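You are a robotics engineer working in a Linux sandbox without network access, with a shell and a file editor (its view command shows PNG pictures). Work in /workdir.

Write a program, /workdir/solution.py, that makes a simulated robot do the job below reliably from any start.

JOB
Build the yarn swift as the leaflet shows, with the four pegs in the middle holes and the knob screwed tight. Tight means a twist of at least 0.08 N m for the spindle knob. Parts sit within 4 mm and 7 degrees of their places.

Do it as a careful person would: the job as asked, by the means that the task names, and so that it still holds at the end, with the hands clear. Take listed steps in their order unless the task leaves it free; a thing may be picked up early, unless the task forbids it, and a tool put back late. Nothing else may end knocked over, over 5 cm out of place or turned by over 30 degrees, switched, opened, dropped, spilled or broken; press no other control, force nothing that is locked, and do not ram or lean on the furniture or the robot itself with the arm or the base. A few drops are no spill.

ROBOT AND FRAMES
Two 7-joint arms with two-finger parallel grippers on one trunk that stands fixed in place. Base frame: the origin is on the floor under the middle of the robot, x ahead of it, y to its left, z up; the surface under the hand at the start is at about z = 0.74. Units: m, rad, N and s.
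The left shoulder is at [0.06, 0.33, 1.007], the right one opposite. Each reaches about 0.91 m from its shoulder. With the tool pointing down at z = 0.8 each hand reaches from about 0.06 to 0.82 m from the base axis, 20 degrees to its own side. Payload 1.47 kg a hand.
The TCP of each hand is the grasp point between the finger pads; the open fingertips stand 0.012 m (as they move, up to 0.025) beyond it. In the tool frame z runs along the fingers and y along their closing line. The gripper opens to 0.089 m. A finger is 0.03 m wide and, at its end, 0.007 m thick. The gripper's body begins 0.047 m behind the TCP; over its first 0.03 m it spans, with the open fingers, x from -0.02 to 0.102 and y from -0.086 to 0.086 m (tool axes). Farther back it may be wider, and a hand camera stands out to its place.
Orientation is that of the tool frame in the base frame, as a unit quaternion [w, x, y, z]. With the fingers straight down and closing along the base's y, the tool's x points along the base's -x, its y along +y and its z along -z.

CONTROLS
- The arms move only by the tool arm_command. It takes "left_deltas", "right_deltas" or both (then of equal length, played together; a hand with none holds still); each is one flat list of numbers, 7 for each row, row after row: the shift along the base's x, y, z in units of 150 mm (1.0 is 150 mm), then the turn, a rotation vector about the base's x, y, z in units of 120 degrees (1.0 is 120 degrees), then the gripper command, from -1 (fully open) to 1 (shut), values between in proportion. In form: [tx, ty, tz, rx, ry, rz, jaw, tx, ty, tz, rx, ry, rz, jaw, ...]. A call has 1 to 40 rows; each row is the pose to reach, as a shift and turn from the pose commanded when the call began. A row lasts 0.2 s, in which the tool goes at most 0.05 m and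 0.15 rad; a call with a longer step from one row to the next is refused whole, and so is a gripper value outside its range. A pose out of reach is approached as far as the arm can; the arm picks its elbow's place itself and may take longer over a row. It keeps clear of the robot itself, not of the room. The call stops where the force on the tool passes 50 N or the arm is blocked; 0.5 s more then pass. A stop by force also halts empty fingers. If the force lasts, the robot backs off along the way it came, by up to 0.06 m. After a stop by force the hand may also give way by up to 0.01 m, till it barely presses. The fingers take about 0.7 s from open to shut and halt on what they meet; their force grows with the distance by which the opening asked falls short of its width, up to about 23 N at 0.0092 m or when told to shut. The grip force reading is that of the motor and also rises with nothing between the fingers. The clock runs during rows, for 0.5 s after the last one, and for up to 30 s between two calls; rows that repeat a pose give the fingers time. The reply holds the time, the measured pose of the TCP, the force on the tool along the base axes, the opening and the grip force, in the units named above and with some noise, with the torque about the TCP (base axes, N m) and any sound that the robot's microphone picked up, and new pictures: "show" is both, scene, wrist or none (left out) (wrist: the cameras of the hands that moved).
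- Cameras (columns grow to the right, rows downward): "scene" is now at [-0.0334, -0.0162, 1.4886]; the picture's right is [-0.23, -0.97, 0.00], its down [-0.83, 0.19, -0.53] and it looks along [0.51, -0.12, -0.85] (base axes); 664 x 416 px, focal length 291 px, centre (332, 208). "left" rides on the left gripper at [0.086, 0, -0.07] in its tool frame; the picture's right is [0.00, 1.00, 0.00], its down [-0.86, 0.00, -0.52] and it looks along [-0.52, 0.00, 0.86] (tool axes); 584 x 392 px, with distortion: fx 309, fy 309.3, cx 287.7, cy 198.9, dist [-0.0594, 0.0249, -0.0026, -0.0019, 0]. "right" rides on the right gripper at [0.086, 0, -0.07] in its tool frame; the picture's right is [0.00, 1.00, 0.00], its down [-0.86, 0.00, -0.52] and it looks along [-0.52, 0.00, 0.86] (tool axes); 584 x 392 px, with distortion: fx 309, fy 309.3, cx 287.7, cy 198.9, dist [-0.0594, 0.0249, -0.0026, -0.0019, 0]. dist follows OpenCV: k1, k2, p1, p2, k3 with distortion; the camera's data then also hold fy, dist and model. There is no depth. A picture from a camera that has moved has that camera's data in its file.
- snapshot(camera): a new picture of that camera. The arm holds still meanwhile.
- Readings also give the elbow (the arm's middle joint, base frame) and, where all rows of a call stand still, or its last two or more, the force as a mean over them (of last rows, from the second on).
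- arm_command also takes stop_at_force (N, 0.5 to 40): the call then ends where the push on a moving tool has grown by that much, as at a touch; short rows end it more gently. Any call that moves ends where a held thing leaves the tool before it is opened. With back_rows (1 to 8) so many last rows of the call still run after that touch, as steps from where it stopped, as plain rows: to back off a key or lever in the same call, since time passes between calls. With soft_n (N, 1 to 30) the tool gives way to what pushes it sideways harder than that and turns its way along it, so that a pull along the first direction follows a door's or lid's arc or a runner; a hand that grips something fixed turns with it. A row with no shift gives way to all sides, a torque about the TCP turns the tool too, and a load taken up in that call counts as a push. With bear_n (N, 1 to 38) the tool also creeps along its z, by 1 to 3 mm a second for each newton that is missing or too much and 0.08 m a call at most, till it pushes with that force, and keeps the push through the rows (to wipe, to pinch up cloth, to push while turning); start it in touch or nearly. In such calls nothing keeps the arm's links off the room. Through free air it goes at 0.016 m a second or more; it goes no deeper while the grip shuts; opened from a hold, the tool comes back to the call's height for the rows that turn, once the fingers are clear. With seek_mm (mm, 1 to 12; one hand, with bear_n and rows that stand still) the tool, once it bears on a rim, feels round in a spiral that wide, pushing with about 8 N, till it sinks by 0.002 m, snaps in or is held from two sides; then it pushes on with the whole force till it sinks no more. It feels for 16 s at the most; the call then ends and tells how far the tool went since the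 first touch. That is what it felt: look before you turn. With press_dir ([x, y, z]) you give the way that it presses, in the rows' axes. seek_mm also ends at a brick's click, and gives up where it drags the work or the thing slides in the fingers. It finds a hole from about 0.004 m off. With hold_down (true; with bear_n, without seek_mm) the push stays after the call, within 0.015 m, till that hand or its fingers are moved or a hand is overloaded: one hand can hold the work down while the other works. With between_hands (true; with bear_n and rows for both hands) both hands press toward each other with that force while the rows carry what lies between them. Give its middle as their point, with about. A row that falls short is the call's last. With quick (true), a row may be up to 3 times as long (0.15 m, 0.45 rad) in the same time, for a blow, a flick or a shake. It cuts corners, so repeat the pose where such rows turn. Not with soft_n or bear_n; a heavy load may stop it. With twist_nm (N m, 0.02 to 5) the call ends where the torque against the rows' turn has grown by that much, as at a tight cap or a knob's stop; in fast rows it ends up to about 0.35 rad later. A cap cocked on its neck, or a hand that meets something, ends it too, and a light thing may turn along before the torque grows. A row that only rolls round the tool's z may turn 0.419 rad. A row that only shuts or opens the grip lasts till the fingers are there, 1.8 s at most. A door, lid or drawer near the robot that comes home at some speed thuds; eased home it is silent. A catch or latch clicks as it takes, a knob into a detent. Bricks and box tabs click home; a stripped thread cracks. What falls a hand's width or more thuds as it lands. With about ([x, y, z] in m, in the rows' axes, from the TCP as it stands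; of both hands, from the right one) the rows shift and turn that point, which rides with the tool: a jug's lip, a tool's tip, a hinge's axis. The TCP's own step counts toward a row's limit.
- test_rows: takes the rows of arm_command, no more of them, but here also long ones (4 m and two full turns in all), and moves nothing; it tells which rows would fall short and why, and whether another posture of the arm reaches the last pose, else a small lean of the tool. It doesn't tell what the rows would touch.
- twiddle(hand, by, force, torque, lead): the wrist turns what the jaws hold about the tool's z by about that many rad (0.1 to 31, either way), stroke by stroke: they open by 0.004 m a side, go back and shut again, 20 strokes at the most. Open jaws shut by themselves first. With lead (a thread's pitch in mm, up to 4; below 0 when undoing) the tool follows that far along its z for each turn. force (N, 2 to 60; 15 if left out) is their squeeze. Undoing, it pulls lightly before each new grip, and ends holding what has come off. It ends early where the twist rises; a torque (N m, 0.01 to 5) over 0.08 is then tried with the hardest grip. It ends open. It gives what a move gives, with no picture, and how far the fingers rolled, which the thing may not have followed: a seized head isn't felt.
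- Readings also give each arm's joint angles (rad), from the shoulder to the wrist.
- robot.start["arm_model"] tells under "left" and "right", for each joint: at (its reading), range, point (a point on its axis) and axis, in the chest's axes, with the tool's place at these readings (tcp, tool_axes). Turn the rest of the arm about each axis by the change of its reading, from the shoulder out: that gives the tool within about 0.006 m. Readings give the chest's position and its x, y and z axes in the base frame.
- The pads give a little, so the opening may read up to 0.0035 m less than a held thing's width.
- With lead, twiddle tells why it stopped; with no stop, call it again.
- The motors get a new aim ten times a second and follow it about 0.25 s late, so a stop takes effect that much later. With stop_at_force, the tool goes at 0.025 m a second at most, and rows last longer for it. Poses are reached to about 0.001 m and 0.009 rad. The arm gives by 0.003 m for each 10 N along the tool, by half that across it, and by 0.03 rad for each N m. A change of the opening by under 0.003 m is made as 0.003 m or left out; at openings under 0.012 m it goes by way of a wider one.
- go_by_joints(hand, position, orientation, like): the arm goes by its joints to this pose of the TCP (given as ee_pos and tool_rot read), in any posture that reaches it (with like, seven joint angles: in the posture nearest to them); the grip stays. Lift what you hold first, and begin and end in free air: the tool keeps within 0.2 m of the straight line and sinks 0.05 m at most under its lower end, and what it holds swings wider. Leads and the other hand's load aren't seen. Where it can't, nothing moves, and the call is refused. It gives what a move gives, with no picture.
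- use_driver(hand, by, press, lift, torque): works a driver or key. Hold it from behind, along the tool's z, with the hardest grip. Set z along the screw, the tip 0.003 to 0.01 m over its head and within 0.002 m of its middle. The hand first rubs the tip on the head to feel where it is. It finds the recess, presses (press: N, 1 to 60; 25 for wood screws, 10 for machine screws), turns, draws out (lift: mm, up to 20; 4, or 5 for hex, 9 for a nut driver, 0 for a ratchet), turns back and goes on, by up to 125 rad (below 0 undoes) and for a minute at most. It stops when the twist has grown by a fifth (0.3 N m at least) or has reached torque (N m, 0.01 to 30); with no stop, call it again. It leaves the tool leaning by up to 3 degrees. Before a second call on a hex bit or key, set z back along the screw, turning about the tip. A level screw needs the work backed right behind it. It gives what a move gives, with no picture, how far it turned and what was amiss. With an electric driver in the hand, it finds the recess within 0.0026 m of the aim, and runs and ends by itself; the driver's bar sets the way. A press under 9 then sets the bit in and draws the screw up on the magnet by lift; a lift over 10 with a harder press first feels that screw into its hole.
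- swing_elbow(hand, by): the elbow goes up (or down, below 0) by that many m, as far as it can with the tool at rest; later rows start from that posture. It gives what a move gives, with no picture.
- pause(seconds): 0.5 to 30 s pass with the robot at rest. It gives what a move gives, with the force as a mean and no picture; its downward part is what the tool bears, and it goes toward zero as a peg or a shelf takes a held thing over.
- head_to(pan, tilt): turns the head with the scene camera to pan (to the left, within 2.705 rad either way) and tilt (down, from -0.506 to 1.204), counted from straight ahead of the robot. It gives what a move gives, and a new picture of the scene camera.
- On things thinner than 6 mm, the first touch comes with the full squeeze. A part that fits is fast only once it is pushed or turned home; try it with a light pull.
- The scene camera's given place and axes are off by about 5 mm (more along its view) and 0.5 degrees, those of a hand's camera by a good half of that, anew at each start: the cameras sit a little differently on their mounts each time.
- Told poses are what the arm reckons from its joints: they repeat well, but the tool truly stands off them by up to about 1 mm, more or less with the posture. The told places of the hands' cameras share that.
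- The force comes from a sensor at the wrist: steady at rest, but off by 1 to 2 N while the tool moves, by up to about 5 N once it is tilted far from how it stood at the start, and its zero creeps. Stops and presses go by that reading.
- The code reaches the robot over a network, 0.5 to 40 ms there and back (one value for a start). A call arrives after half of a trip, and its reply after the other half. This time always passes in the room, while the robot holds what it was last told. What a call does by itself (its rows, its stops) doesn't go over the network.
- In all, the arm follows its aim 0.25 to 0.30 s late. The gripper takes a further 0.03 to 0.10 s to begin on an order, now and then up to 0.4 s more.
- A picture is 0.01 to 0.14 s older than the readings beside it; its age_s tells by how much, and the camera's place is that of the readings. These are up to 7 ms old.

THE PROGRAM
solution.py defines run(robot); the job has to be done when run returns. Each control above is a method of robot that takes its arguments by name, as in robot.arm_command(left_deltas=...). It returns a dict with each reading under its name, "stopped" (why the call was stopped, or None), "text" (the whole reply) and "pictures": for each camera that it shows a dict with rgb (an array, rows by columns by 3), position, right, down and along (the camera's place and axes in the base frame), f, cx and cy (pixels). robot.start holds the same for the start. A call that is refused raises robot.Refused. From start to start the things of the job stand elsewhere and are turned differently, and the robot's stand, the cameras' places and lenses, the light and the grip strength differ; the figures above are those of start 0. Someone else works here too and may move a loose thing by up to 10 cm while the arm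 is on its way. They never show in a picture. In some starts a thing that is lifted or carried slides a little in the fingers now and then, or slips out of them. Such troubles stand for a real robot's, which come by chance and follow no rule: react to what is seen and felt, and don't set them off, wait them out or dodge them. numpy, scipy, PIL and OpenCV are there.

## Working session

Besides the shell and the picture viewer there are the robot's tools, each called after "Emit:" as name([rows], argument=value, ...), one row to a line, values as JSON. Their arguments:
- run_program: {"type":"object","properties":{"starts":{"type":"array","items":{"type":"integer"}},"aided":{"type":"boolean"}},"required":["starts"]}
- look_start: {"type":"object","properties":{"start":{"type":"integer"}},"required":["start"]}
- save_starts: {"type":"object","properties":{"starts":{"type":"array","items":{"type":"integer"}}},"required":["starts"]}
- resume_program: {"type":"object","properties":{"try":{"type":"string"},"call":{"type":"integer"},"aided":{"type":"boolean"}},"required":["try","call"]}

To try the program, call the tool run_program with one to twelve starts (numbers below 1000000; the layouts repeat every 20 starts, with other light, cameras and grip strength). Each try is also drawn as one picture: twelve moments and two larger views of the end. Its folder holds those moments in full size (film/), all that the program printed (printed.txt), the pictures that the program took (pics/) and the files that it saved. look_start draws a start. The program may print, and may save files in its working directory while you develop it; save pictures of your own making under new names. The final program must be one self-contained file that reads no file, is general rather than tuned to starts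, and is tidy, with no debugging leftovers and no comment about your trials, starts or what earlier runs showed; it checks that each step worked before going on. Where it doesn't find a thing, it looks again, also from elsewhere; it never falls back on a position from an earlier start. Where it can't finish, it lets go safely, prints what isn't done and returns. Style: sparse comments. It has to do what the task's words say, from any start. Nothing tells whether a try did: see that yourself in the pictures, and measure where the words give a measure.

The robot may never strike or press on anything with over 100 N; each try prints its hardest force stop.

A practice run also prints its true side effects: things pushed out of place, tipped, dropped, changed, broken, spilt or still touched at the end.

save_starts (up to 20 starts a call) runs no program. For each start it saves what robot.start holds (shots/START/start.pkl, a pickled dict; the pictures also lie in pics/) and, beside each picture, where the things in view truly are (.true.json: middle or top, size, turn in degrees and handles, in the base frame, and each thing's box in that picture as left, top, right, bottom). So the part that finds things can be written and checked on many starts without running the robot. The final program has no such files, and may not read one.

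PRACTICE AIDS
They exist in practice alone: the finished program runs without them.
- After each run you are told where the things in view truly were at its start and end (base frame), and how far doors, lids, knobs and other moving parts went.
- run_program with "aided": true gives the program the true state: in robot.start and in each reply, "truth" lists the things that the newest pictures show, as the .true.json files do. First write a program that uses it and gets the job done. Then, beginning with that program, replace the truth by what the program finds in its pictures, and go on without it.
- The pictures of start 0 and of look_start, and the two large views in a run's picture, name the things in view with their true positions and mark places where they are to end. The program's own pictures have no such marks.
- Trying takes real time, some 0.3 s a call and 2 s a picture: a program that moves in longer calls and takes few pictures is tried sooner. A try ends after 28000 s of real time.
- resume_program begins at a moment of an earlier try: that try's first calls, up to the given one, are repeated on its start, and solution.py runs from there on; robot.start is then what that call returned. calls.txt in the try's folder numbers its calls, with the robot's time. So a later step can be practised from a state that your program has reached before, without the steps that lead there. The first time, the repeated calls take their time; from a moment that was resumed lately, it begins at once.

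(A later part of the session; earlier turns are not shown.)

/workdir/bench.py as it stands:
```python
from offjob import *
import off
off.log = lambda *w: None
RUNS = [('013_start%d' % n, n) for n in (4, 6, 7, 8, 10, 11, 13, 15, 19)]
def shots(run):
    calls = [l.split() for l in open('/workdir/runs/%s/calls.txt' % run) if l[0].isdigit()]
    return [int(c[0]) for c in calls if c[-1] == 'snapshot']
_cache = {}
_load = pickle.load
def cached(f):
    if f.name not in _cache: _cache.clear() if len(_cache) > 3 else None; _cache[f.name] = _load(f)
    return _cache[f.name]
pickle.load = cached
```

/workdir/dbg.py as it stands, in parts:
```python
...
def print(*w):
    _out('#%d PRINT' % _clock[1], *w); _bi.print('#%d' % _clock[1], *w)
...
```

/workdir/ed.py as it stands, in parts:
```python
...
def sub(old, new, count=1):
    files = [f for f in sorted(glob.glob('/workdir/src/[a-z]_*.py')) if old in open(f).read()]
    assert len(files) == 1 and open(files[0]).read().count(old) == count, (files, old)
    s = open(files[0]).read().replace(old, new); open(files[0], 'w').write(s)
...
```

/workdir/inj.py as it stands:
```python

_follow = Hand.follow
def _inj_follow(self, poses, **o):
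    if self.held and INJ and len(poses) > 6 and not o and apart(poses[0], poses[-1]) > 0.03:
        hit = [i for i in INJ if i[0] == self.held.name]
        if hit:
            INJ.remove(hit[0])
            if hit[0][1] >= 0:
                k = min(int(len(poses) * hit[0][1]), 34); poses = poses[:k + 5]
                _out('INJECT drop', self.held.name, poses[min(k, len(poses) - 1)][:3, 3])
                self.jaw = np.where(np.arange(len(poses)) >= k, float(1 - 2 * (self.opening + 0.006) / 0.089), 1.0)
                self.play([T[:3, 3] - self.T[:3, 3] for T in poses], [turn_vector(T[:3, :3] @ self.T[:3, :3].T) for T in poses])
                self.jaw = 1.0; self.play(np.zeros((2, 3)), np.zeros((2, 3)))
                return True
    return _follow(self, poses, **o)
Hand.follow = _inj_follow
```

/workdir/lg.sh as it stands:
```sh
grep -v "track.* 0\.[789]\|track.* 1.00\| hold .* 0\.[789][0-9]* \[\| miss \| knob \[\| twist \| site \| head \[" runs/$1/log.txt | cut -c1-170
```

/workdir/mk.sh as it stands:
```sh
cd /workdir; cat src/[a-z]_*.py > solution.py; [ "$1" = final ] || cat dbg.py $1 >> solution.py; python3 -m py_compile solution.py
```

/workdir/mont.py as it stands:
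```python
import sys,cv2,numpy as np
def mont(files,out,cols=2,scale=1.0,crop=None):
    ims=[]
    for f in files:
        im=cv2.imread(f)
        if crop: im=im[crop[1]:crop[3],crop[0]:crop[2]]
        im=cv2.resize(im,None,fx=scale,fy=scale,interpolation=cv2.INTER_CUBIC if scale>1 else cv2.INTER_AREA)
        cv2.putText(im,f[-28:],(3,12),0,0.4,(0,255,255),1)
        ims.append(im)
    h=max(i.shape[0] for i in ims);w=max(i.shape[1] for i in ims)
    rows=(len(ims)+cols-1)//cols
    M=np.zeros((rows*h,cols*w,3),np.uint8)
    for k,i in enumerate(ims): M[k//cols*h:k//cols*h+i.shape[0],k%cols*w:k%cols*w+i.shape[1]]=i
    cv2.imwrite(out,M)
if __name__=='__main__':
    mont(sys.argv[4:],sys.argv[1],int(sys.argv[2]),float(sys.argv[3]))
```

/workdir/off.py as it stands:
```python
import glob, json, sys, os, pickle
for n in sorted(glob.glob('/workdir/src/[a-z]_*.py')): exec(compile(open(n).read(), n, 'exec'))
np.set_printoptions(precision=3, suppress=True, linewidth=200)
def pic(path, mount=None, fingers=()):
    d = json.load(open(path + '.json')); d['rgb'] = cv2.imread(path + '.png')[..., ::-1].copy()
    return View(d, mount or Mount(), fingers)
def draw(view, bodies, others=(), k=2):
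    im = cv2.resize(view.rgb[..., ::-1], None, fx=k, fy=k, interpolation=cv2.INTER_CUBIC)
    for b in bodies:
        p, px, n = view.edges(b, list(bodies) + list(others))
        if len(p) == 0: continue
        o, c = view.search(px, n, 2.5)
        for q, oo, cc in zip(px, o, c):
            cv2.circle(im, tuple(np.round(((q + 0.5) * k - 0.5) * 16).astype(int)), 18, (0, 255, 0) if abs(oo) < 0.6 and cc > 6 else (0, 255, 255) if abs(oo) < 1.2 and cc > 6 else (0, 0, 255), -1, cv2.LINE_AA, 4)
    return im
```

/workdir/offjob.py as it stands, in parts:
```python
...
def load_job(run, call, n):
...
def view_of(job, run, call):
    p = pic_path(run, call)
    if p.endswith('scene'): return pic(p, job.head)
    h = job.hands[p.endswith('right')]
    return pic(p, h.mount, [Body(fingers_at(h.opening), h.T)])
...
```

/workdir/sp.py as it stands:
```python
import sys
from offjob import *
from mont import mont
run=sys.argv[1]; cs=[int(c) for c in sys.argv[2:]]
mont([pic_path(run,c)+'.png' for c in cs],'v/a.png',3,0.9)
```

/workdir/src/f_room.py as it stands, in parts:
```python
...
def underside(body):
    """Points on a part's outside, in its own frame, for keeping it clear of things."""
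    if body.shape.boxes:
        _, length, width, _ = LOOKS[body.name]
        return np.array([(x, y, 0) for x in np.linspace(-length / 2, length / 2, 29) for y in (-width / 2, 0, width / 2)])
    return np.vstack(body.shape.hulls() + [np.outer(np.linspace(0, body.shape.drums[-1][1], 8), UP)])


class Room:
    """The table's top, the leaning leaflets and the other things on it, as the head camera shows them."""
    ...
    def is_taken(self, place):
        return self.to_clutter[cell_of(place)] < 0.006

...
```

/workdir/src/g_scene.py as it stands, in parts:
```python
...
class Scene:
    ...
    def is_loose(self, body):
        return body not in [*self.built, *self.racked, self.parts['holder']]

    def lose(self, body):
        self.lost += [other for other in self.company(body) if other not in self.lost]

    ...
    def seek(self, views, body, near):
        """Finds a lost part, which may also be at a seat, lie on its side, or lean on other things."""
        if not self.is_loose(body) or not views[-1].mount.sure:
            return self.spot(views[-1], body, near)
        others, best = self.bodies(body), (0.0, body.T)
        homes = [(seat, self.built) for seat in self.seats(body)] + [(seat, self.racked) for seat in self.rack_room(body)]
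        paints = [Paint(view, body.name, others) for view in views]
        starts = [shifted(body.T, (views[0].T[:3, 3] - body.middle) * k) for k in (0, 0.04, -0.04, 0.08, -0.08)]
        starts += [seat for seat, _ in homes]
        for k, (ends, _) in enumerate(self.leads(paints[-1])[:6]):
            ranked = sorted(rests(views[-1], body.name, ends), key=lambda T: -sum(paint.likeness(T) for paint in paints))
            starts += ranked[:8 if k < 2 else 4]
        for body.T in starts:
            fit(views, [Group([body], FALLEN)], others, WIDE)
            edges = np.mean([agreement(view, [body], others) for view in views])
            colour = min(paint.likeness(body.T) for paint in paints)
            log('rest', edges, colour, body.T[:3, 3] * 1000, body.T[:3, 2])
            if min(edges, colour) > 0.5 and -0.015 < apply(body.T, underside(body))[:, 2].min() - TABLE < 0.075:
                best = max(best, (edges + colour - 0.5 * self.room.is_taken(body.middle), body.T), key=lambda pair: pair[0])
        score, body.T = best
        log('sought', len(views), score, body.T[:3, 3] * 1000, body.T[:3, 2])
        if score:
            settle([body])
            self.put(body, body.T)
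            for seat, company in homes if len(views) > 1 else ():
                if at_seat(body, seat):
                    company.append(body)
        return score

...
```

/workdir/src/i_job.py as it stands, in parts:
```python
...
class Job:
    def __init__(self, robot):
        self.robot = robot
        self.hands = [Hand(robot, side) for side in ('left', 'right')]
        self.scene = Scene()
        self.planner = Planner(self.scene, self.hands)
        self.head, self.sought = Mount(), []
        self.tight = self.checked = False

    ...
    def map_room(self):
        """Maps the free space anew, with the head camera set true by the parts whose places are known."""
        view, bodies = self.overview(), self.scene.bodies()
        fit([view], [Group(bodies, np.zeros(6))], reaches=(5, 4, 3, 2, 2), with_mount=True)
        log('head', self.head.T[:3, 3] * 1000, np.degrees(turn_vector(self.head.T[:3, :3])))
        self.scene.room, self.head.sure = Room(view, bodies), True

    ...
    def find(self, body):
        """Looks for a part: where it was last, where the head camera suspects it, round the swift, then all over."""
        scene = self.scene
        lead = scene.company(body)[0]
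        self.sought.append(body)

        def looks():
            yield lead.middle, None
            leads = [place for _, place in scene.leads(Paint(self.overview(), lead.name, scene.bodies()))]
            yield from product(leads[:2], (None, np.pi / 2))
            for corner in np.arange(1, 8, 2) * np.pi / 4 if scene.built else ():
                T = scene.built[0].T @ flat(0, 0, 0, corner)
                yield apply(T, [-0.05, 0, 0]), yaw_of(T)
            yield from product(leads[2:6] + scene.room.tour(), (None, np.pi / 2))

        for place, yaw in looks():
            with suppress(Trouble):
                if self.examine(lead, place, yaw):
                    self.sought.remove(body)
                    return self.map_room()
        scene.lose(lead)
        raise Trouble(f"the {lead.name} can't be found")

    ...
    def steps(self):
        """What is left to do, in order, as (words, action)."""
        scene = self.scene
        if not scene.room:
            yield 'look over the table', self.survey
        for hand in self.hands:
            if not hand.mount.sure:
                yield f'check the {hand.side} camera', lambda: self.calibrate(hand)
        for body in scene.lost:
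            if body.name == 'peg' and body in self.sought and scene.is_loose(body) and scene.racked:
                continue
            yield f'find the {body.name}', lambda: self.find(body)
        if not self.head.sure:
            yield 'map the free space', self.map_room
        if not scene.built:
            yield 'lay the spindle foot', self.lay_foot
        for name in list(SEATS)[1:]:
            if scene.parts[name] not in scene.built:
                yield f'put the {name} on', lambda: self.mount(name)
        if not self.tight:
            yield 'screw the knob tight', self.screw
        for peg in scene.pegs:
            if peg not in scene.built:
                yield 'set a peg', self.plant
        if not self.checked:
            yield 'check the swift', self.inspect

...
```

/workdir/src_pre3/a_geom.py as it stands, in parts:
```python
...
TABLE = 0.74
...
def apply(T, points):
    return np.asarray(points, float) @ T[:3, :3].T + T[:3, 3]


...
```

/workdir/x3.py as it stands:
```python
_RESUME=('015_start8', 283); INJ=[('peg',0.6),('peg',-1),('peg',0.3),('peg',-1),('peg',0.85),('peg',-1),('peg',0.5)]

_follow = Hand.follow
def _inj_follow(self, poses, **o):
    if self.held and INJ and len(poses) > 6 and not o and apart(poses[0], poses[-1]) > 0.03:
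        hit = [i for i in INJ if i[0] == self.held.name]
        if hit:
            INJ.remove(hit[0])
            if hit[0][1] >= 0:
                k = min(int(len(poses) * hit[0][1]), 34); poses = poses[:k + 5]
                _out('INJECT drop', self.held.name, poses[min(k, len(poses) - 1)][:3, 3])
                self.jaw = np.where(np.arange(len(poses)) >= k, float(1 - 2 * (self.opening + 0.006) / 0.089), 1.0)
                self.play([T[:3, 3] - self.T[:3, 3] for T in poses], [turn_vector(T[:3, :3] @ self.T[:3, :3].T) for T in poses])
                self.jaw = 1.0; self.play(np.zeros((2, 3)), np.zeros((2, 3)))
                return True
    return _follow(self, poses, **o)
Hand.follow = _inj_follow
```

View /workdir/runs/022_start8/film.png

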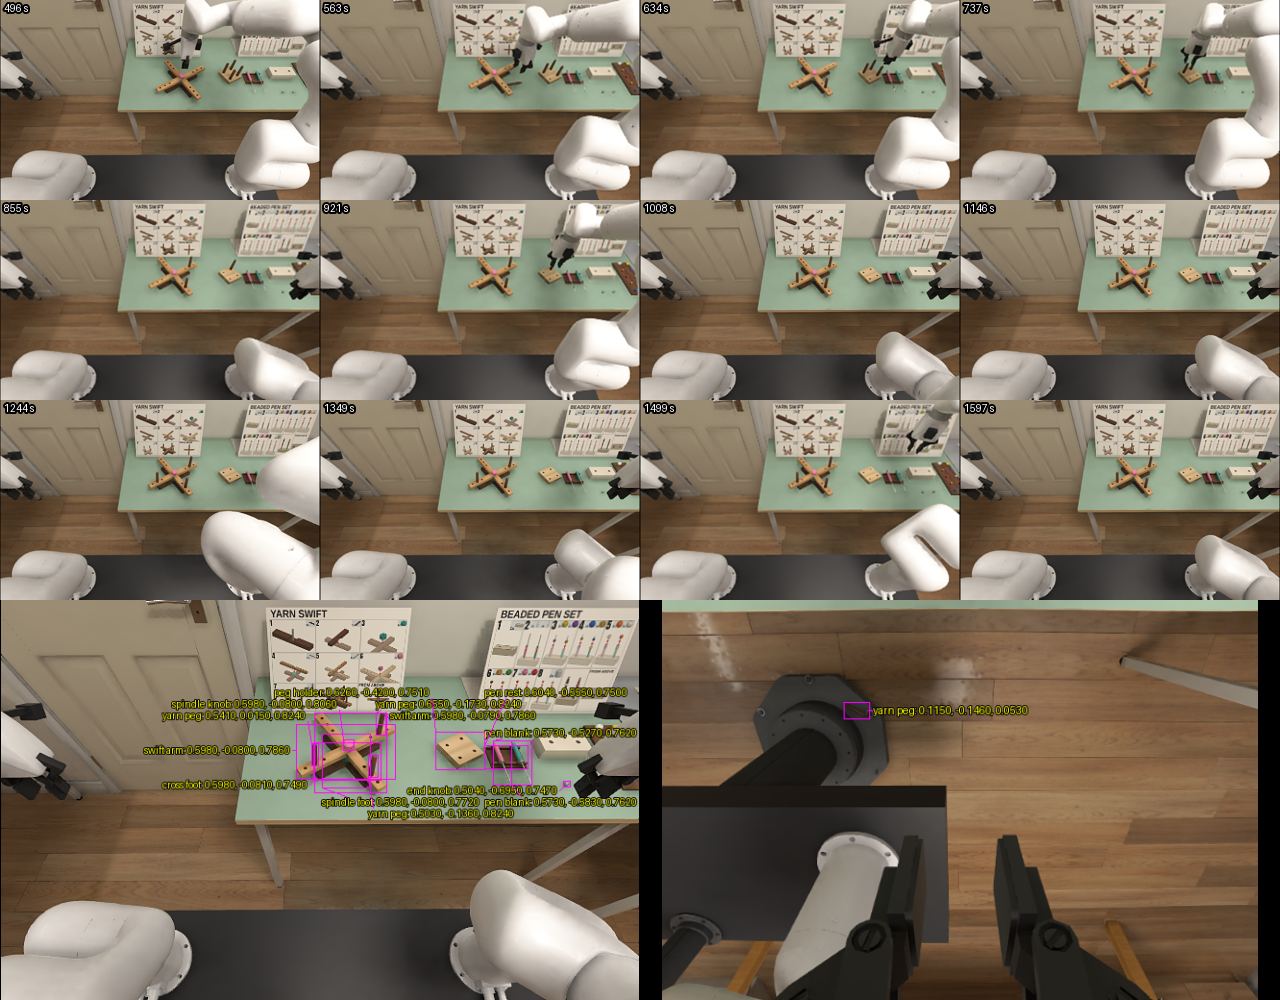

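```bash
cd /workdir && cat offjob.py && cat t22.py && grep -h "sought 2" runs/019_start8/log.txt runs/020_start8/log.txt runs/021_start8/log.txt runs/016_start19/log.txt runs/015_start*/log.txt && python3 sp.py 022_start8 360 362 374 376 378 380
```

```text
from off import *
import pickle
class _R:
    class Refused(Exception): pass
    def __init__(s, n): s.start = pickle.load(open('/workdir/shots/%d/start.pkl' % n, 'rb'))
def load_job(run, call, n):
    job = Job(_R(n))
    st = pickle.load(open('/workdir/runs/%s/states.pkl' % run, 'rb'))[call]
    sc = job.scene; all_ = [*sc.parts.values(), *sc.pegs]
    for b, T in zip(all_, st['T']): b.T = T
    sc.built, sc.racked, sc.lost = ([all_[i] for i in st[k]] for k in ('built', 'racked', 'lost'))
    if st['room']:
        sc.room = Room.__new__(Room); vars(sc.room).update({k: (np.float32(v) if isinstance(v, np.ndarray) else v) for k, v in st['room'].items()})
    vars(job).update(st['job']); job.head.T, job.head.sure = st.get('head', (np.eye(4), False))
    for h, d in zip(job.hands, st['hands']):
        h.taken = d.get('taken'); h.mount.T, h.mount.sure, h.jaw, h.hold, h.T, h.opening = d['mount'], d['calibrated'], d['jaw'], d['hold'], d['T'], d['opening']
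        h.held = None if d['held'] is None else all_[d['held']]
    return job
def pic_path(run, call):
    calls = [l.split() for l in open('/workdir/runs/%s/calls.txt' % run) if l[0].isdigit()]
    shots = [int(c[0]) for c in calls if c[-1] in ('snapshot', 'head_to')]
    files = sorted((f for f in glob.glob('/workdir/runs/%s/pics/*.png' % run) if not os.path.basename(f).startswith('000')), key=lambda f: int(os.path.basename(f).split('_')[0]))
    return files[len(files) - len(shots) + shots.index(call)][:-4]
def view_of(job, run, call):
    p = pic_path(run, call)
    if p.endswith('scene'): return pic(p, job.head)
    h = job.hands[p.endswith('right')]
    return pic(p, h.mount, [Body(fingers_at(h.opening), h.T)])
import off as _off
def _log(*w):
    if w[0] == 'track':
        _, view, bodies, others, (score, Ts) = w
        print('   track %s+%d %.2f' % (bodies[0].name, len(bodies) - 1, score), Ts[0][:3, 3] * 1000, '%.1f' % np.degrees(yaw_of(Ts[0])))
    else: print(*w)
_off.log = _log
from bench import *
import offjob, time, sys
off.log = offjob._log
run='021_start8'
for cs in ([343,345],[357,359]):
    job=load_job(run,cs[-1],8); sc=job.scene; body=[p for p in sc.pegs if sc.is_loose(p)][0]
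    vs=[view_of(load_job(run,c,8),run,c) for c in cs]; sc.lose(body)
    print(cs, sc.seek(vs,body,body.middle))
st=pickle.load(open('runs/%s/states.pkl'%run,'rb'))
good=load_job(run,379,8).scene; T0=[p for p in good.pegs if good.is_loose(p)][0].T
for c in [c for c in shots(run) if 380<c<406 or 517<c<522]:
    job=load_job(run,c,8); sc=job.scene; body=[p for p in sc.pegs if sc.is_loose(p)][0]; body.T=T0
    off.log=lambda *a:None
    print(c, sc.spot(view_of(job,run,c),body), body.middle*1000, job.planner.hindrance(body))
#302 525s sought 2 1.534 [ 572.22 -249.79  747.48] [-0.15  0.99 -0.01]
#345 593s sought 2 1.83 [ 640.18 -381.22  746.  ] [-0.01 -0.03  1.  ]
#388 660s sought 2 1.718 [ 665.22 -357.64  749.16] [-0.06  1.   -0.04]
#409 701s sought 2 0.0 [ 633.12 -491.1   817.82] [-0.56 -0.59 -0.58]
#415 718s sought 2 0.0 [ 691.32 -459.43  763.31] [-0.36 -0.81  0.46]
#419 730s sought 2 0.0 [ 692.12 -460.01  763.22] [-0.36 -0.81  0.46]
#423 741s sought 2 1.637 [ 569.46 -310.54  747.53] [ 0.01  1.   -0.03]
#456 805s sought 2 0.0 [ 626.37 -493.98  820.72] [-0.56 -0.55 -0.62]
#462 822s sought 2 0.0 [ 679.71 -580.98  844.89] [ 0.07  0.84 -0.54]
#466 834s sought 2 0.0 [ 682.83 -534.    812.23] [ 0.04  0.83 -0.55]
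#470 846s sought 2 1.481 [ 569.2  -310.54  746.44] [ 0.    1.   -0.05]
#485 877s sought 2 0.0 [ 620.76 -506.99  806.82] [-0.54 -0.56 -0.63]
#491 891s sought 2 1.648 [ 569.19 -311.08  746.88] [ 0.01  1.   -0.01]
#302 524s sought 2 1.597 [ 471.65 -374.63  748.98] [ 0.99 -0.15 -0.02]
#345 594s sought 2 0.0 [ 598.36 -459.64  742.64] [-0.03  0.41  0.91]
#351 612s sought 2 0.0 [ 690.49 -457.59  761.51] [-0.35 -0.82  0.46]
#355 625s sought 2 0.0 [ 691.24 -459.89  763.15] [-0.39 -0.81  0.44]
#359 638s sought 2 1.55 [ 619.08 -460.7   757.86] [-0.23  0.46  0.86]
#377 669s sought 2 1.604 [ 623.67 -466.75  772.36] [-0.53  0.84 -0.05]
#448 802s sought 2 1.593 [ 660.51 -225.81  750.68] [-0.79 -0.62 -0.04]
#466 853s sought 2 1.75 [ 660.13 -226.29  747.85] [-0.78 -0.62 -0.03]
#487 905s sought 2 1.676 [ 507.97 -252.02  747.35] [ 0.29  0.96 -0.02]
#515 963s sought 2 1.646 [ 622.84 -467.06  770.05] [-0.53  0.85 -0.03]
#528 996s sought 2 1.663 [ 622.81 -467.    770.59] [-0.53  0.85 -0.05]
#541 1035s sought 2 1.639 [ 622.66 -466.82  770.21] [-0.53  0.85 -0.04]
#554 1071s sought 2 1.698 [ 622.64 -466.82  769.89] [-0.53  0.85 -0.04]
```

View /workdir/v/a.png

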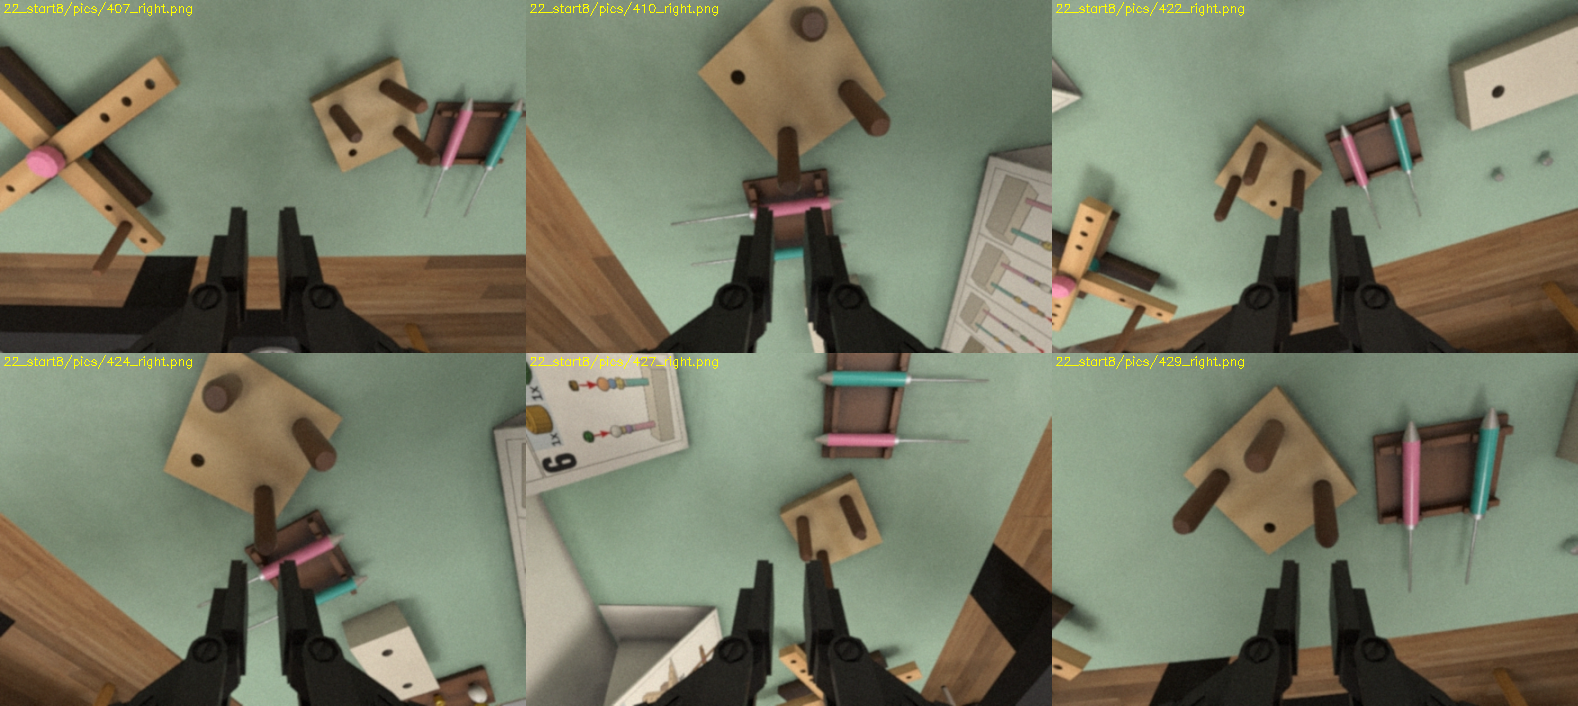

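```bash
cd /workdir && cat > t23.py <<'E'
from bench import *
import offjob, time, sys
def lg(*w):
    if w[0]=='rest':
        if w[1]+w[2]>1.0: print('    rest %.2f %.2f'%w[1:3], w[3].round(), w[4].round(2))
    elif w[0]=='sought': print(*w)
off.log = lg
run='022_start8'
for cs in ([360,362],[374,376],[378,380],[454,456],[489,491],[571,573],[745,747],[300,302],[318,320]):
    job=load_job(run,cs[-1],8); sc=job.scene; body=[p for p in sc.pegs if sc.is_loose(p)][0]
    vs=[view_of(load_job(run,c,8),run,c) for c in cs]; sc.lose(body)
    print(cs); sc.seek(vs,body,body.middle)
E
python3 t23.py 2>&1 | awk '!s[$0]++' | cut -c1-120 | head -120
```

```text
[360, 362]
    rest 0.88 0.34 [ 616. -461.  746.] [0. 0. 1.]
    rest 0.88 0.33 [ 616. -461.  746.] [0. 0. 1.]
sought 2 0.0 [ 614.181 -463.596  740.   ] [-0. -0.  1.]
[374, 376]
    rest 0.84 0.33 [ 616. -459.  737.] [-0.  0.  1.]
    rest 0.85 0.32 [ 616. -459.  740.] [0. 0. 1.]
    rest 0.85 0.32 [ 616. -459.  739.] [0. 0. 1.]
    rest 0.46 0.57 [ 601. -445.  868.] [ 0.54 -0.39 -0.75]
    rest 0.41 0.60 [ 652. -482.  800.] [-0.55  0.41  0.73]
sought 2 0.0 [ 612.714 -457.079  740.   ] [-0. -0.  1.]
[378, 380]
    rest 0.83 0.87 [ 617. -459.  747.] [-0.01  0.    1.  ]
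    rest 0.83 0.86 [ 617. -459.  747.] [-0.01  0.    1.  ]
    rest 0.85 0.86 [ 617. -459.  747.] [-0.01  0.    1.  ]
    rest 0.45 0.80 [ 634. -459.  734.] [-0.36  0.01  0.93]
    rest 0.41 0.78 [ 599. -458.  815.] [ 0.36 -0.03 -0.93]
sought 2 1.7084426881476569 [ 616.617 -458.884  746.825] [-0.01   0.002  1.   ]
[454, 456]
    rest 0.60 0.55 [ 564. -603.  732.] [0.93 0.06 0.36]
    rest 0.60 0.56 [ 564. -602.  733.] [0.93 0.06 0.37]
    rest 0.60 0.55 [ 563. -603.  730.] [0.94 0.06 0.34]
    rest 0.58 0.55 [ 564. -602.  734.] [0.93 0.06 0.37]
    rest 0.49 0.55 [ 561. -604.  727.] [0.93 0.07 0.37]
    rest 0.56 0.74 [ 650. -514.  782.] [-0.9  -0.01 -0.43]
    rest 0.55 0.73 [ 560. -513.  754.] [ 0.99 -0.02  0.17]
    rest 0.44 0.72 [ 560. -514.  754.] [ 0.98 -0.02  0.2 ]
    rest 0.47 0.66 [ 663. -514.  757.] [-1.   -0.01  0.01]
    rest 0.61 0.66 [ 663. -513.  751.] [-0.99 -0.02  0.12]
    rest 0.54 0.67 [ 569. -513.  748.] [ 0.94 -0.03  0.33]
    rest 0.56 0.73 [ 650. -514.  781.] [-0.91 -0.01 -0.42]
    rest 0.61 0.70 [ 569. -513.  747.] [ 0.94 -0.03  0.35]
    rest 0.51 0.52 [ 646. -601.  740.] [-1.    0.01  0.05]
    rest 0.60 0.55 [ 563. -603.  731.] [0.94 0.06 0.33]
sought 2 0.8105269099807524 [ 568.855 -513.077  746.959] [ 0.935 -0.029  0.353]
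[489, 491]
    rest 0.48 0.55 [ 644. -364.  748.] [-0.88 -0.47 -0.01]
sought 2 0.0 [ 557.379 -399.917  756.653] [0.468 0.788 0.401]
[571, 573]
    rest 0.41 0.65 [ 604. -483.  748.] [ 0.88  0.47 -0.01]
    rest 0.40 0.65 [ 613. -492.  764.] [ 0.75  0.6  -0.27]
sought 2 0.0 [ 573.845 -608.527  799.89 ] [ 0.774  0.075 -0.629]
[745, 747]
    rest 0.52 0.64 [ 656. -513.  748.] [-1.    0.02 -0.03]
    rest 0.43 0.66 [ 653. -516.  767.] [-0.96  0.06 -0.28]
    rest 0.35 0.65 [ 567. -512.  741.] [ 0.9  -0.05  0.44]
    rest 0.40 0.60 [ 641. -520.  793.] [-0.81  0.1  -0.57]
    rest 0.38 0.63 [ 568. -512.  740.] [ 0.87 -0.06  0.49]
sought 2 1.1580722800953989 [ 656.475 -512.963  748.009] [-0.999  0.021 -0.031]
[300, 302]
    rest 0.72 0.83 [ 573. -247.  748.] [-0.16  0.99 -0.02]
    rest 0.76 0.84 [ 573. -247.  748.] [-0.16  0.99 -0.03]
    rest 0.70 0.82 [ 573. -247.  748.] [-0.16  0.99 -0.01]
    rest 0.73 0.83 [ 573. -246.  749.] [-0.16  0.99 -0.03]
    rest 0.70 0.82 [ 573. -247.  747.] [-0.16  0.99 -0.01]
    rest 0.72 0.84 [ 573. -247.  748.] [-0.16  0.99 -0.02]
    rest 0.72 0.84 [ 573. -247.  748.] [-0.16  0.99 -0.03]
    rest 0.62 0.80 [ 560. -158.  748.] [ 0.13 -0.99 -0.01]
    rest 0.62 0.79 [ 560. -158.  750.] [ 0.13 -0.99 -0.05]
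    rest 0.76 0.84 [ 573. -247.  748.] [-0.16  0.99 -0.02]
    rest 0.59 0.79 [ 559. -157.  746.] [ 0.14 -0.99  0.02]
    rest 0.60 0.79 [ 560. -158.  750.] [ 0.13 -0.99 -0.05]
    rest 0.72 0.82 [ 573. -247.  748.] [-0.16  0.99 -0.02]
sought 2 1.5986034735307404 [ 572.865 -246.557  748.267] [-0.161  0.987 -0.029]
[318, 320]
    rest 0.76 0.83 [ 572. -246.  747.] [-0.16  0.99 -0.03]
    rest 0.78 0.83 [ 573. -246.  748.] [-0.16  0.99 -0.04]
    rest 0.70 0.83 [ 572. -246.  746.] [-0.16  0.99 -0.02]
    rest 0.83 0.83 [ 573. -246.  749.] [-0.17  0.99 -0.04]
    rest 0.49 0.85 [ 572. -245.  745.] [-0.16  0.99 -0.  ]
    rest 0.75 0.83 [ 572. -246.  747.] [-0.16  0.99 -0.03]
    rest 0.48 0.80 [ 559. -157.  745.] [ 0.14 -0.99  0.06]
    rest 0.85 0.83 [ 573. -246.  749.] [-0.17  0.98 -0.05]
    rest 0.44 0.79 [ 559. -157.  744.] [ 0.14 -0.99  0.07]
    rest 0.68 0.83 [ 572. -246.  746.] [-0.16  0.99 -0.01]
sought 2 1.6803755488737853 [ 572.725 -245.832  749.045] [-0.167  0.985 -0.05 ]
```

```bash
cd /workdir && cat ed.py && cat > e6.py <<'E'
from ed import *
sub('''            if min(edges, colour) > 0.5 and -0.015 < apply(body.T, underside(body))[:, 2].min() - TABLE < 0.075:
                best = max(best, (edges + colour - 0.5 * self.room.is_taken(body.middle), body.T), key=lambda pair: pair[0])
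''','''            shows = edges > 0.75 and colour > 0.25 or min(edges, colour) > 0.5 and edges + colour > 0.6 + 0.4 * len(views)
            foreign = self.room.is_taken(body.middle)
            if shows and not (foreign and body.name == 'peg') and -0.015 < apply(body.T, underside(body))[:, 2].min() - TABLE < 0.075:
                best = max(best, (edges + colour - 0.5 * foreign, body.T), key=lambda pair: pair[0])
''')
sub('''                    self.sought.remove(body)
                    return self.map_room()
''','''                    self.sought.remove(body)
                    self.mapped = False
                    return
''')
sub("self.tight = self.checked = False","self.mapped = self.tight = self.checked = False")
sub("self.scene.room, self.head.sure = Room(view, bodies), True","self.scene.room, self.mapped = Room(view, bodies), True")
sub("        if not self.head.sure:\n","        if not self.mapped:\n")
E
python3 e6.py && grep -n "head.sure\|\.sure" src/*.py | cut -c1-150; sed -i 's/vars(job).update(st\[.job.\]);/vars(job).update({"mapped": True, **st["job"]});/' dbg.py offjob.py; grep -n mapped dbg.py offjob.py
(echo "_RESUME=('015_start8', 143); INJ=[('knob',0.5),('knob',0.7),('knob',0.5),('knob',0.8)]"; cat inj.py; cat <<'E'
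def _stop(self): raise SystemExit
Job.screw = lambda self: setattr(self, 'tight', True)
_steps = Job.steps
Job.steps = lambda self: (s for s in _steps(self) if s[0] not in ('set a peg', 'check the swift'))
E
) > x3.py && sh mk.sh x3.py
```

```text
import glob
def sub(old, new, count=1):
    files = [f for f in sorted(glob.glob('/workdir/src/[a-z]_*.py')) if old in open(f).read()]
    assert len(files) == 1 and open(files[0]).read().count(old) == count, (files, old)
    s = open(files[0]).read().replace(old, new); open(files[0], 'w').write(s)
def method(name, new):
    """Replaces a whole def (method or function) by name."""
    import re
    hits = []
    for f in sorted(glob.glob('/workdir/src/[a-z]_*.py')):
        s = open(f).read()
        for m in re.finditer(r'^( *)def %s\(.*?\n(?:(?:\1 +.*)?\n)*' % re.escape(name), s, re.M):
            hits.append((f, s, m))
    assert len(hits) == 1, (name, len(hits))
    f, s, m = hits[0]; old = m.group(0); tail = old[len(old.rstrip('\n')):]
    open(f, 'w').write(s[:m.start()] + (new.strip('\n') + tail if new.strip() else '') + s[m.end():])
src/c_fit.py:31:        self.T, self.sure = np.eye(4), False
src/g_scene.py:141:        spread = spread if view.mount.sure else np.maximum(spread, UNSURE)
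src/g_scene.py:175:            self.put(lead, lead.T if view.mount.sure else on_table(lead.T))
src/g_scene.py:186:        if not self.is_loose(body) or not views[-1].mount.sure:
src/i_job.py:112:        hand.mount.sure = True
src/i_job.py:151:            if not scene.is_loose(body) or not views[-1].mount.sure:
src/i_job.py:473:            if not hand.mount.sure:
dbg.py:35:    vars(job).update({"mapped": True, **st["job"]}); job.head.T, job.head.sure = st.get('head', (np.eye(4), False))
offjob.py:14:    vars(job).update({"mapped": True, **st["job"]}); job.head.T, job.head.sure = st.get('head', (np.eye(4), False))
```

Emit:
resume_program(try="015_start8", call=143)

```text
start 8: the program ran to its end; ended at 533 s after 168 calls; force stops 0; side effects: none; picture: runs/023_start8/film.png
truly, at the start (base frame, m): spindle foot middle [0.658, -0.136, 0.772], turned 130.0 degrees; cross foot middle [0.542, -0.291, 0.749], turned 2.0 degrees; spacer ring middle [0.459, -0.389, 0.75], turned -4.0 degrees; swift arm middle [0.609, 0.042, 0.748], turned -174.0 degrees; swift arm middle [0.58, 0.148, 0.748], turned 3.0 degrees; yarn peg middle [0.588, -0.409, 0.792], turned -61.0 degrees; yarn peg middle [0.615, -0.458, 0.792], turned -61.0 degrees; yarn peg middle [0.637, -0.382, 0.792], turned -61.0 degrees; yarn peg middle [0.664, -0.431, 0.792], turned -61.0 degrees; spindle knob middle [0.521, -0.441, 0.751], turned -139.0 degrees; pen blank middle [0.573, -0.527, 0.762], turned -90.0 degrees; pen blank middle [0.573, -0.583, 0.762], turned -90.0 degrees; pen rest middle [0.604, -0.555, 0.75], turned -90.0 degrees; peg holder middle [0.626, -0.42, 0.751], turned -61.0 degrees; end knob middle [0.504, -0.695, 0.747], turned -90.0 degrees; end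 knob middle [0.504, -0.755, 0.747], turned -90.0 degrees
truly, at the end (base frame, m): spindle foot middle [0.532, -0.119, 0.772], turned -130.0 degrees; cross foot middle [0.532, -0.118, 0.749], turned -40.0 degrees; spacer ring middle [0.532, -0.119, 0.768], turned -3.0 degrees; swift arm middle [0.532, -0.119, 0.786], turned -129.0 degrees; swift arm middle [0.531, -0.119, 0.786], turned -40.0 degrees; yarn peg middle [0.588, -0.409, 0.792], turned -61.0 degrees; yarn peg middle [0.615, -0.458, 0.792], turned -61.0 degrees; yarn peg middle [0.637, -0.382, 0.792], turned -61.0 degrees; yarn peg middle [0.664, -0.431, 0.792], turned -61.0 degrees; spindle knob middle [0.55, -0.112, 0.805], turned 36.0 degrees; pen blank middle [0.573, -0.527, 0.762], turned -90.0 degrees; end knob middle [0.504, -0.695, 0.747], turned -90.0 degrees; pen blank middle [0.573, -0.583, 0.762], turned -90.0 degrees; pen rest middle [0.604, -0.555, 0.75], turned -90.0 degrees; peg holder middle [0.626, -0.42, 0.751], turned -61.0 degrees
#157 put the knob on: the knob slipped out of the fingers
#179 put the knob on: the knob slipped out of the fingers
#200 put the knob on: the knob slipped out of the fingers
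#221 put the knob on: the knob slipped out of the fingers
#232 put the knob on: the knob is not where it was
#252 put the knob on: the knob is not where it was
#285 put the knob on: can't get at the knob
#310 put the knob on: the knob is not where it was
#311 Not done: find the knob; put the knob on; screw the knob tight
```

```bash
cd /workdir && sh lg.sh 023_start8 | head -120; python3 sp.py 023_start8 225 227 232 234 236 252
```

```text
#143 0s step put the knob on
#143 0s plan knob 0.676 right [ 0.52 -0.44  0.77] 0.785 0.0
#157 PRINT put the knob on: the knob slipped out of the fingers
#157 262s step let go
#159 265s step find the knob
#161 267s sought 1 1.686 [ 472.34 -325.71  751.81] [-0.85  0.53 -0.05]
#163 272s sought 2 1.689 [ 453.9  -312.73  754.1 ] [ 0.88 -0.47  0.03]
#163 272s step map the free space
#166 281s step put the knob on
#166 281s plan knob 0.042 right [ 0.46 -0.32  0.77] 2.648 0.0
#179 PRINT put the knob on: the knob slipped out of the fingers
#179 315s step let go
#181 318s step find the knob
#183 320s sought 1 1.728 [467.04 190.37 739.96] [ 0.02 -0.02  1.  ]
#185 324s sought 2 1.729 [467.01 190.28 741.35] [ 0.06 -0.04  1.  ]
#185 324s step map the free space
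#187 332s step put the knob on
#187 332s plan knob 0.595 right [0.47 0.19 0.77] -2.357 0.067
#200 PRINT put the knob on: the knob slipped out of the fingers
#200 351s step let go
#202 354s step find the knob
#204 356s sought 1 1.587 [470.59  40.35 749.  ] [ 0.89 -0.42 -0.17]
#206 360s sought 2 1.712 [484.37  31.93 739.3 ] [-0.    0.04  1.  ]
#206 360s step map the free space
#208 367s step put the knob on
#208 367s plan knob 0.593 right [0.48 0.03 0.77] -2.355 0.0
#221 PRINT put the knob on: the knob slipped out of the fingers
#221 385s step let go
#223 388s step find the knob
#225 389s sought 1 1.481 [ 543.8  -106.14  774.44] [ 0.35 -0.94 -0.01]
#227 393s sought 2 1.503 [ 545.5  -120.63  800.66] [0.57 0.69 0.45]
#227 393s step map the free space
#229 399s step put the knob on
#229 399s plan knob 1.32 left [ 0.56 -0.1   0.83] 0.883 0.533
   [26] track knob 0.58 [ 546.2 -119.7  800.7] 50.4
   [27] track knob 0.54 [ 546.2 -119.8  800.7] 50.4
#232 PRINT put the knob on: the knob is not where it was
#232 405s step let go
#232 405s step find the knob
#234 409s sought 1 1.728 [ 546.65 -120.6   804.26] [0.52 0.65 0.55]
#236 413s sought 2 1.577 [ 545.16 -118.5   797.74] [0.51 0.57 0.65]
#236 413s step map the free space
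#239 425s step put the knob on
#239 425s plan knob 0.627 left [ 0.56 -0.11  0.83] 0.841 0.294
   [32] track knob 0.61 [ 546.3 -117.9  798.5] 49.7
   [33] track knob 0.61 [ 546.3 -118.   798.5] 49.7
#244 433s plan knob 0.617 left [ 0.56 -0.11  0.83] 0.841 0.294
   [35] track knob 0.61 [ 546.3 -118.2  798.6] 49.7
   [36] track knob 0.61 [ 546.3 -118.2  798.6] 49.7
#249 437s plan knob 0.6 left [ 0.56 -0.11  0.83] 0.84 0.293
   [37] track knob 0.64 [ 546.8 -117.8  798. ] 49.5
   [38] track knob 0.64 [ 546.8 -117.8  798. ] 49.5
#252 PRINT put the knob on: the knob is not where it was
#252 440s step let go
#252 440s step find the knob
#254 444s sought 1 1.681 [ 541.38 -114.35  782.07] [0.45 0.55 0.71]
#256 447s sought 2 1.568 [ 546.26 -118.3   797.73] [0.46 0.57 0.68]
#256 447s step map the free space
#258 455s step put the knob on
#258 455s plan knob 0.502 left [ 0.55 -0.11  0.83] 0.889 0.255
   [41] track knob 0.69 [ 547.  -118.4  797.9] 51.3
   [43] track knob 0.60 [ 546.6 -118.2  798.2] 51.5
   [44] track knob 0.60 [ 546.6 -118.2  798.2] 51.5
#263 462s plan knob 0.505 left [ 0.56 -0.11  0.83] 0.889 0.254
   [46] track knob 0.59 [ 546.9 -118.   798.2] 51.4
   [47] track knob 0.61 [ 546.9 -118.   798.2] 51.4
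#270 477s plan knob 0.501 left [ 0.56 -0.11  0.83] 0.89 0.253
   [50] track knob 0.57 [ 547.  -118.2  798.3] 51.5
   [51] track knob 0.57 [ 547.  -118.2  798.3] 51.5
#275 481s plan knob 0.494 left [ 0.56 -0.11  0.83] 0.891 0.252
   [53] track knob 0.57 [ 547.1 -117.9  798.3] 51.5
   [54] track knob 0.61 [ 547.1 -117.9  798.3] 51.5
#280 486s plan knob 0.494 left [ 0.56 -0.11  0.83] 0.892 0.251
   [57] track knob 0.61 [ 547.1 -118.2  798.2] 51.5
   [58] track knob 0.61 [ 547.1 -118.1  798.2] 51.5
#285 PRINT put the knob on: can't get at the knob
#285 490s step let go
#286 492s step find the knob
#288 496s sought 1 1.766 [ 542.76 -114.1   785.04] [0.42 0.5  0.76]
#290 499s sought 2 1.592 [ 543.4  -108.02  799.69] [ 0.77 -0.34  0.54]
#290 499s step map the free space
#292 507s step put the knob on
#292 507s plan knob 0.989 right [ 0.56 -0.12  0.83] -0.412 0.428
   [61] track knob 0.65 [ 544.7 -109.9  799.7] -23.0
   [62] track knob 0.65 [ 544.7 -109.9  799.7] -23.0
   [64] track knob 0.48 [ 545.7 -109.5  799.7] -22.9
   [65] track knob 0.48 [ 545.7 -109.5  799.7] -22.9
#297 516s plan knob 0.927 right [ 0.56 -0.12  0.83] -0.412 0.427
   [66] track knob 0.66 [ 544.4 -109.8  799.7] -23.0
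   [67] track knob 0.66 [ 544.4 -109.8  799.7] -23.0
   [69] track knob 0.40 [ 545.9 -109.9  799.7] -23.0
   [70] track knob 0.42 [ 545.9 -109.9  799.7] -23.1
#302 520s plan knob 0.925 right [ 0.56 -0.12  0.83] -0.413 0.426
   [71] track knob 0.66 [ 544.3 -110.   799.6] -23.1
   [72] track knob 0.66 [ 544.3 -110.   799.6] -23.1
   [74] track knob 0.47 [ 545.7 -109.9  799.6] -23.1
   [75] track knob 0.47 [ 545.7 -109.9  799.6] -23.1
#307 525s plan knob 0.933 right [ 0.56 -0.12  0.83] -0.413 0.425
   [76] track knob 0.65 [ 544.5 -109.9  799.6] -23.1
   [77] track knob 0.65 [ 544.5 -109.9  799.6] -23.1
#310 PRINT put the knob on: the knob is not where it was
#310 528s step let go
#310 528s step take the left hand away
#310 528s step take the right hand away
#311 PRINT Not done: find the knob; put the knob on; screw the knob tight
wall 523 s, cpu 40 s
```

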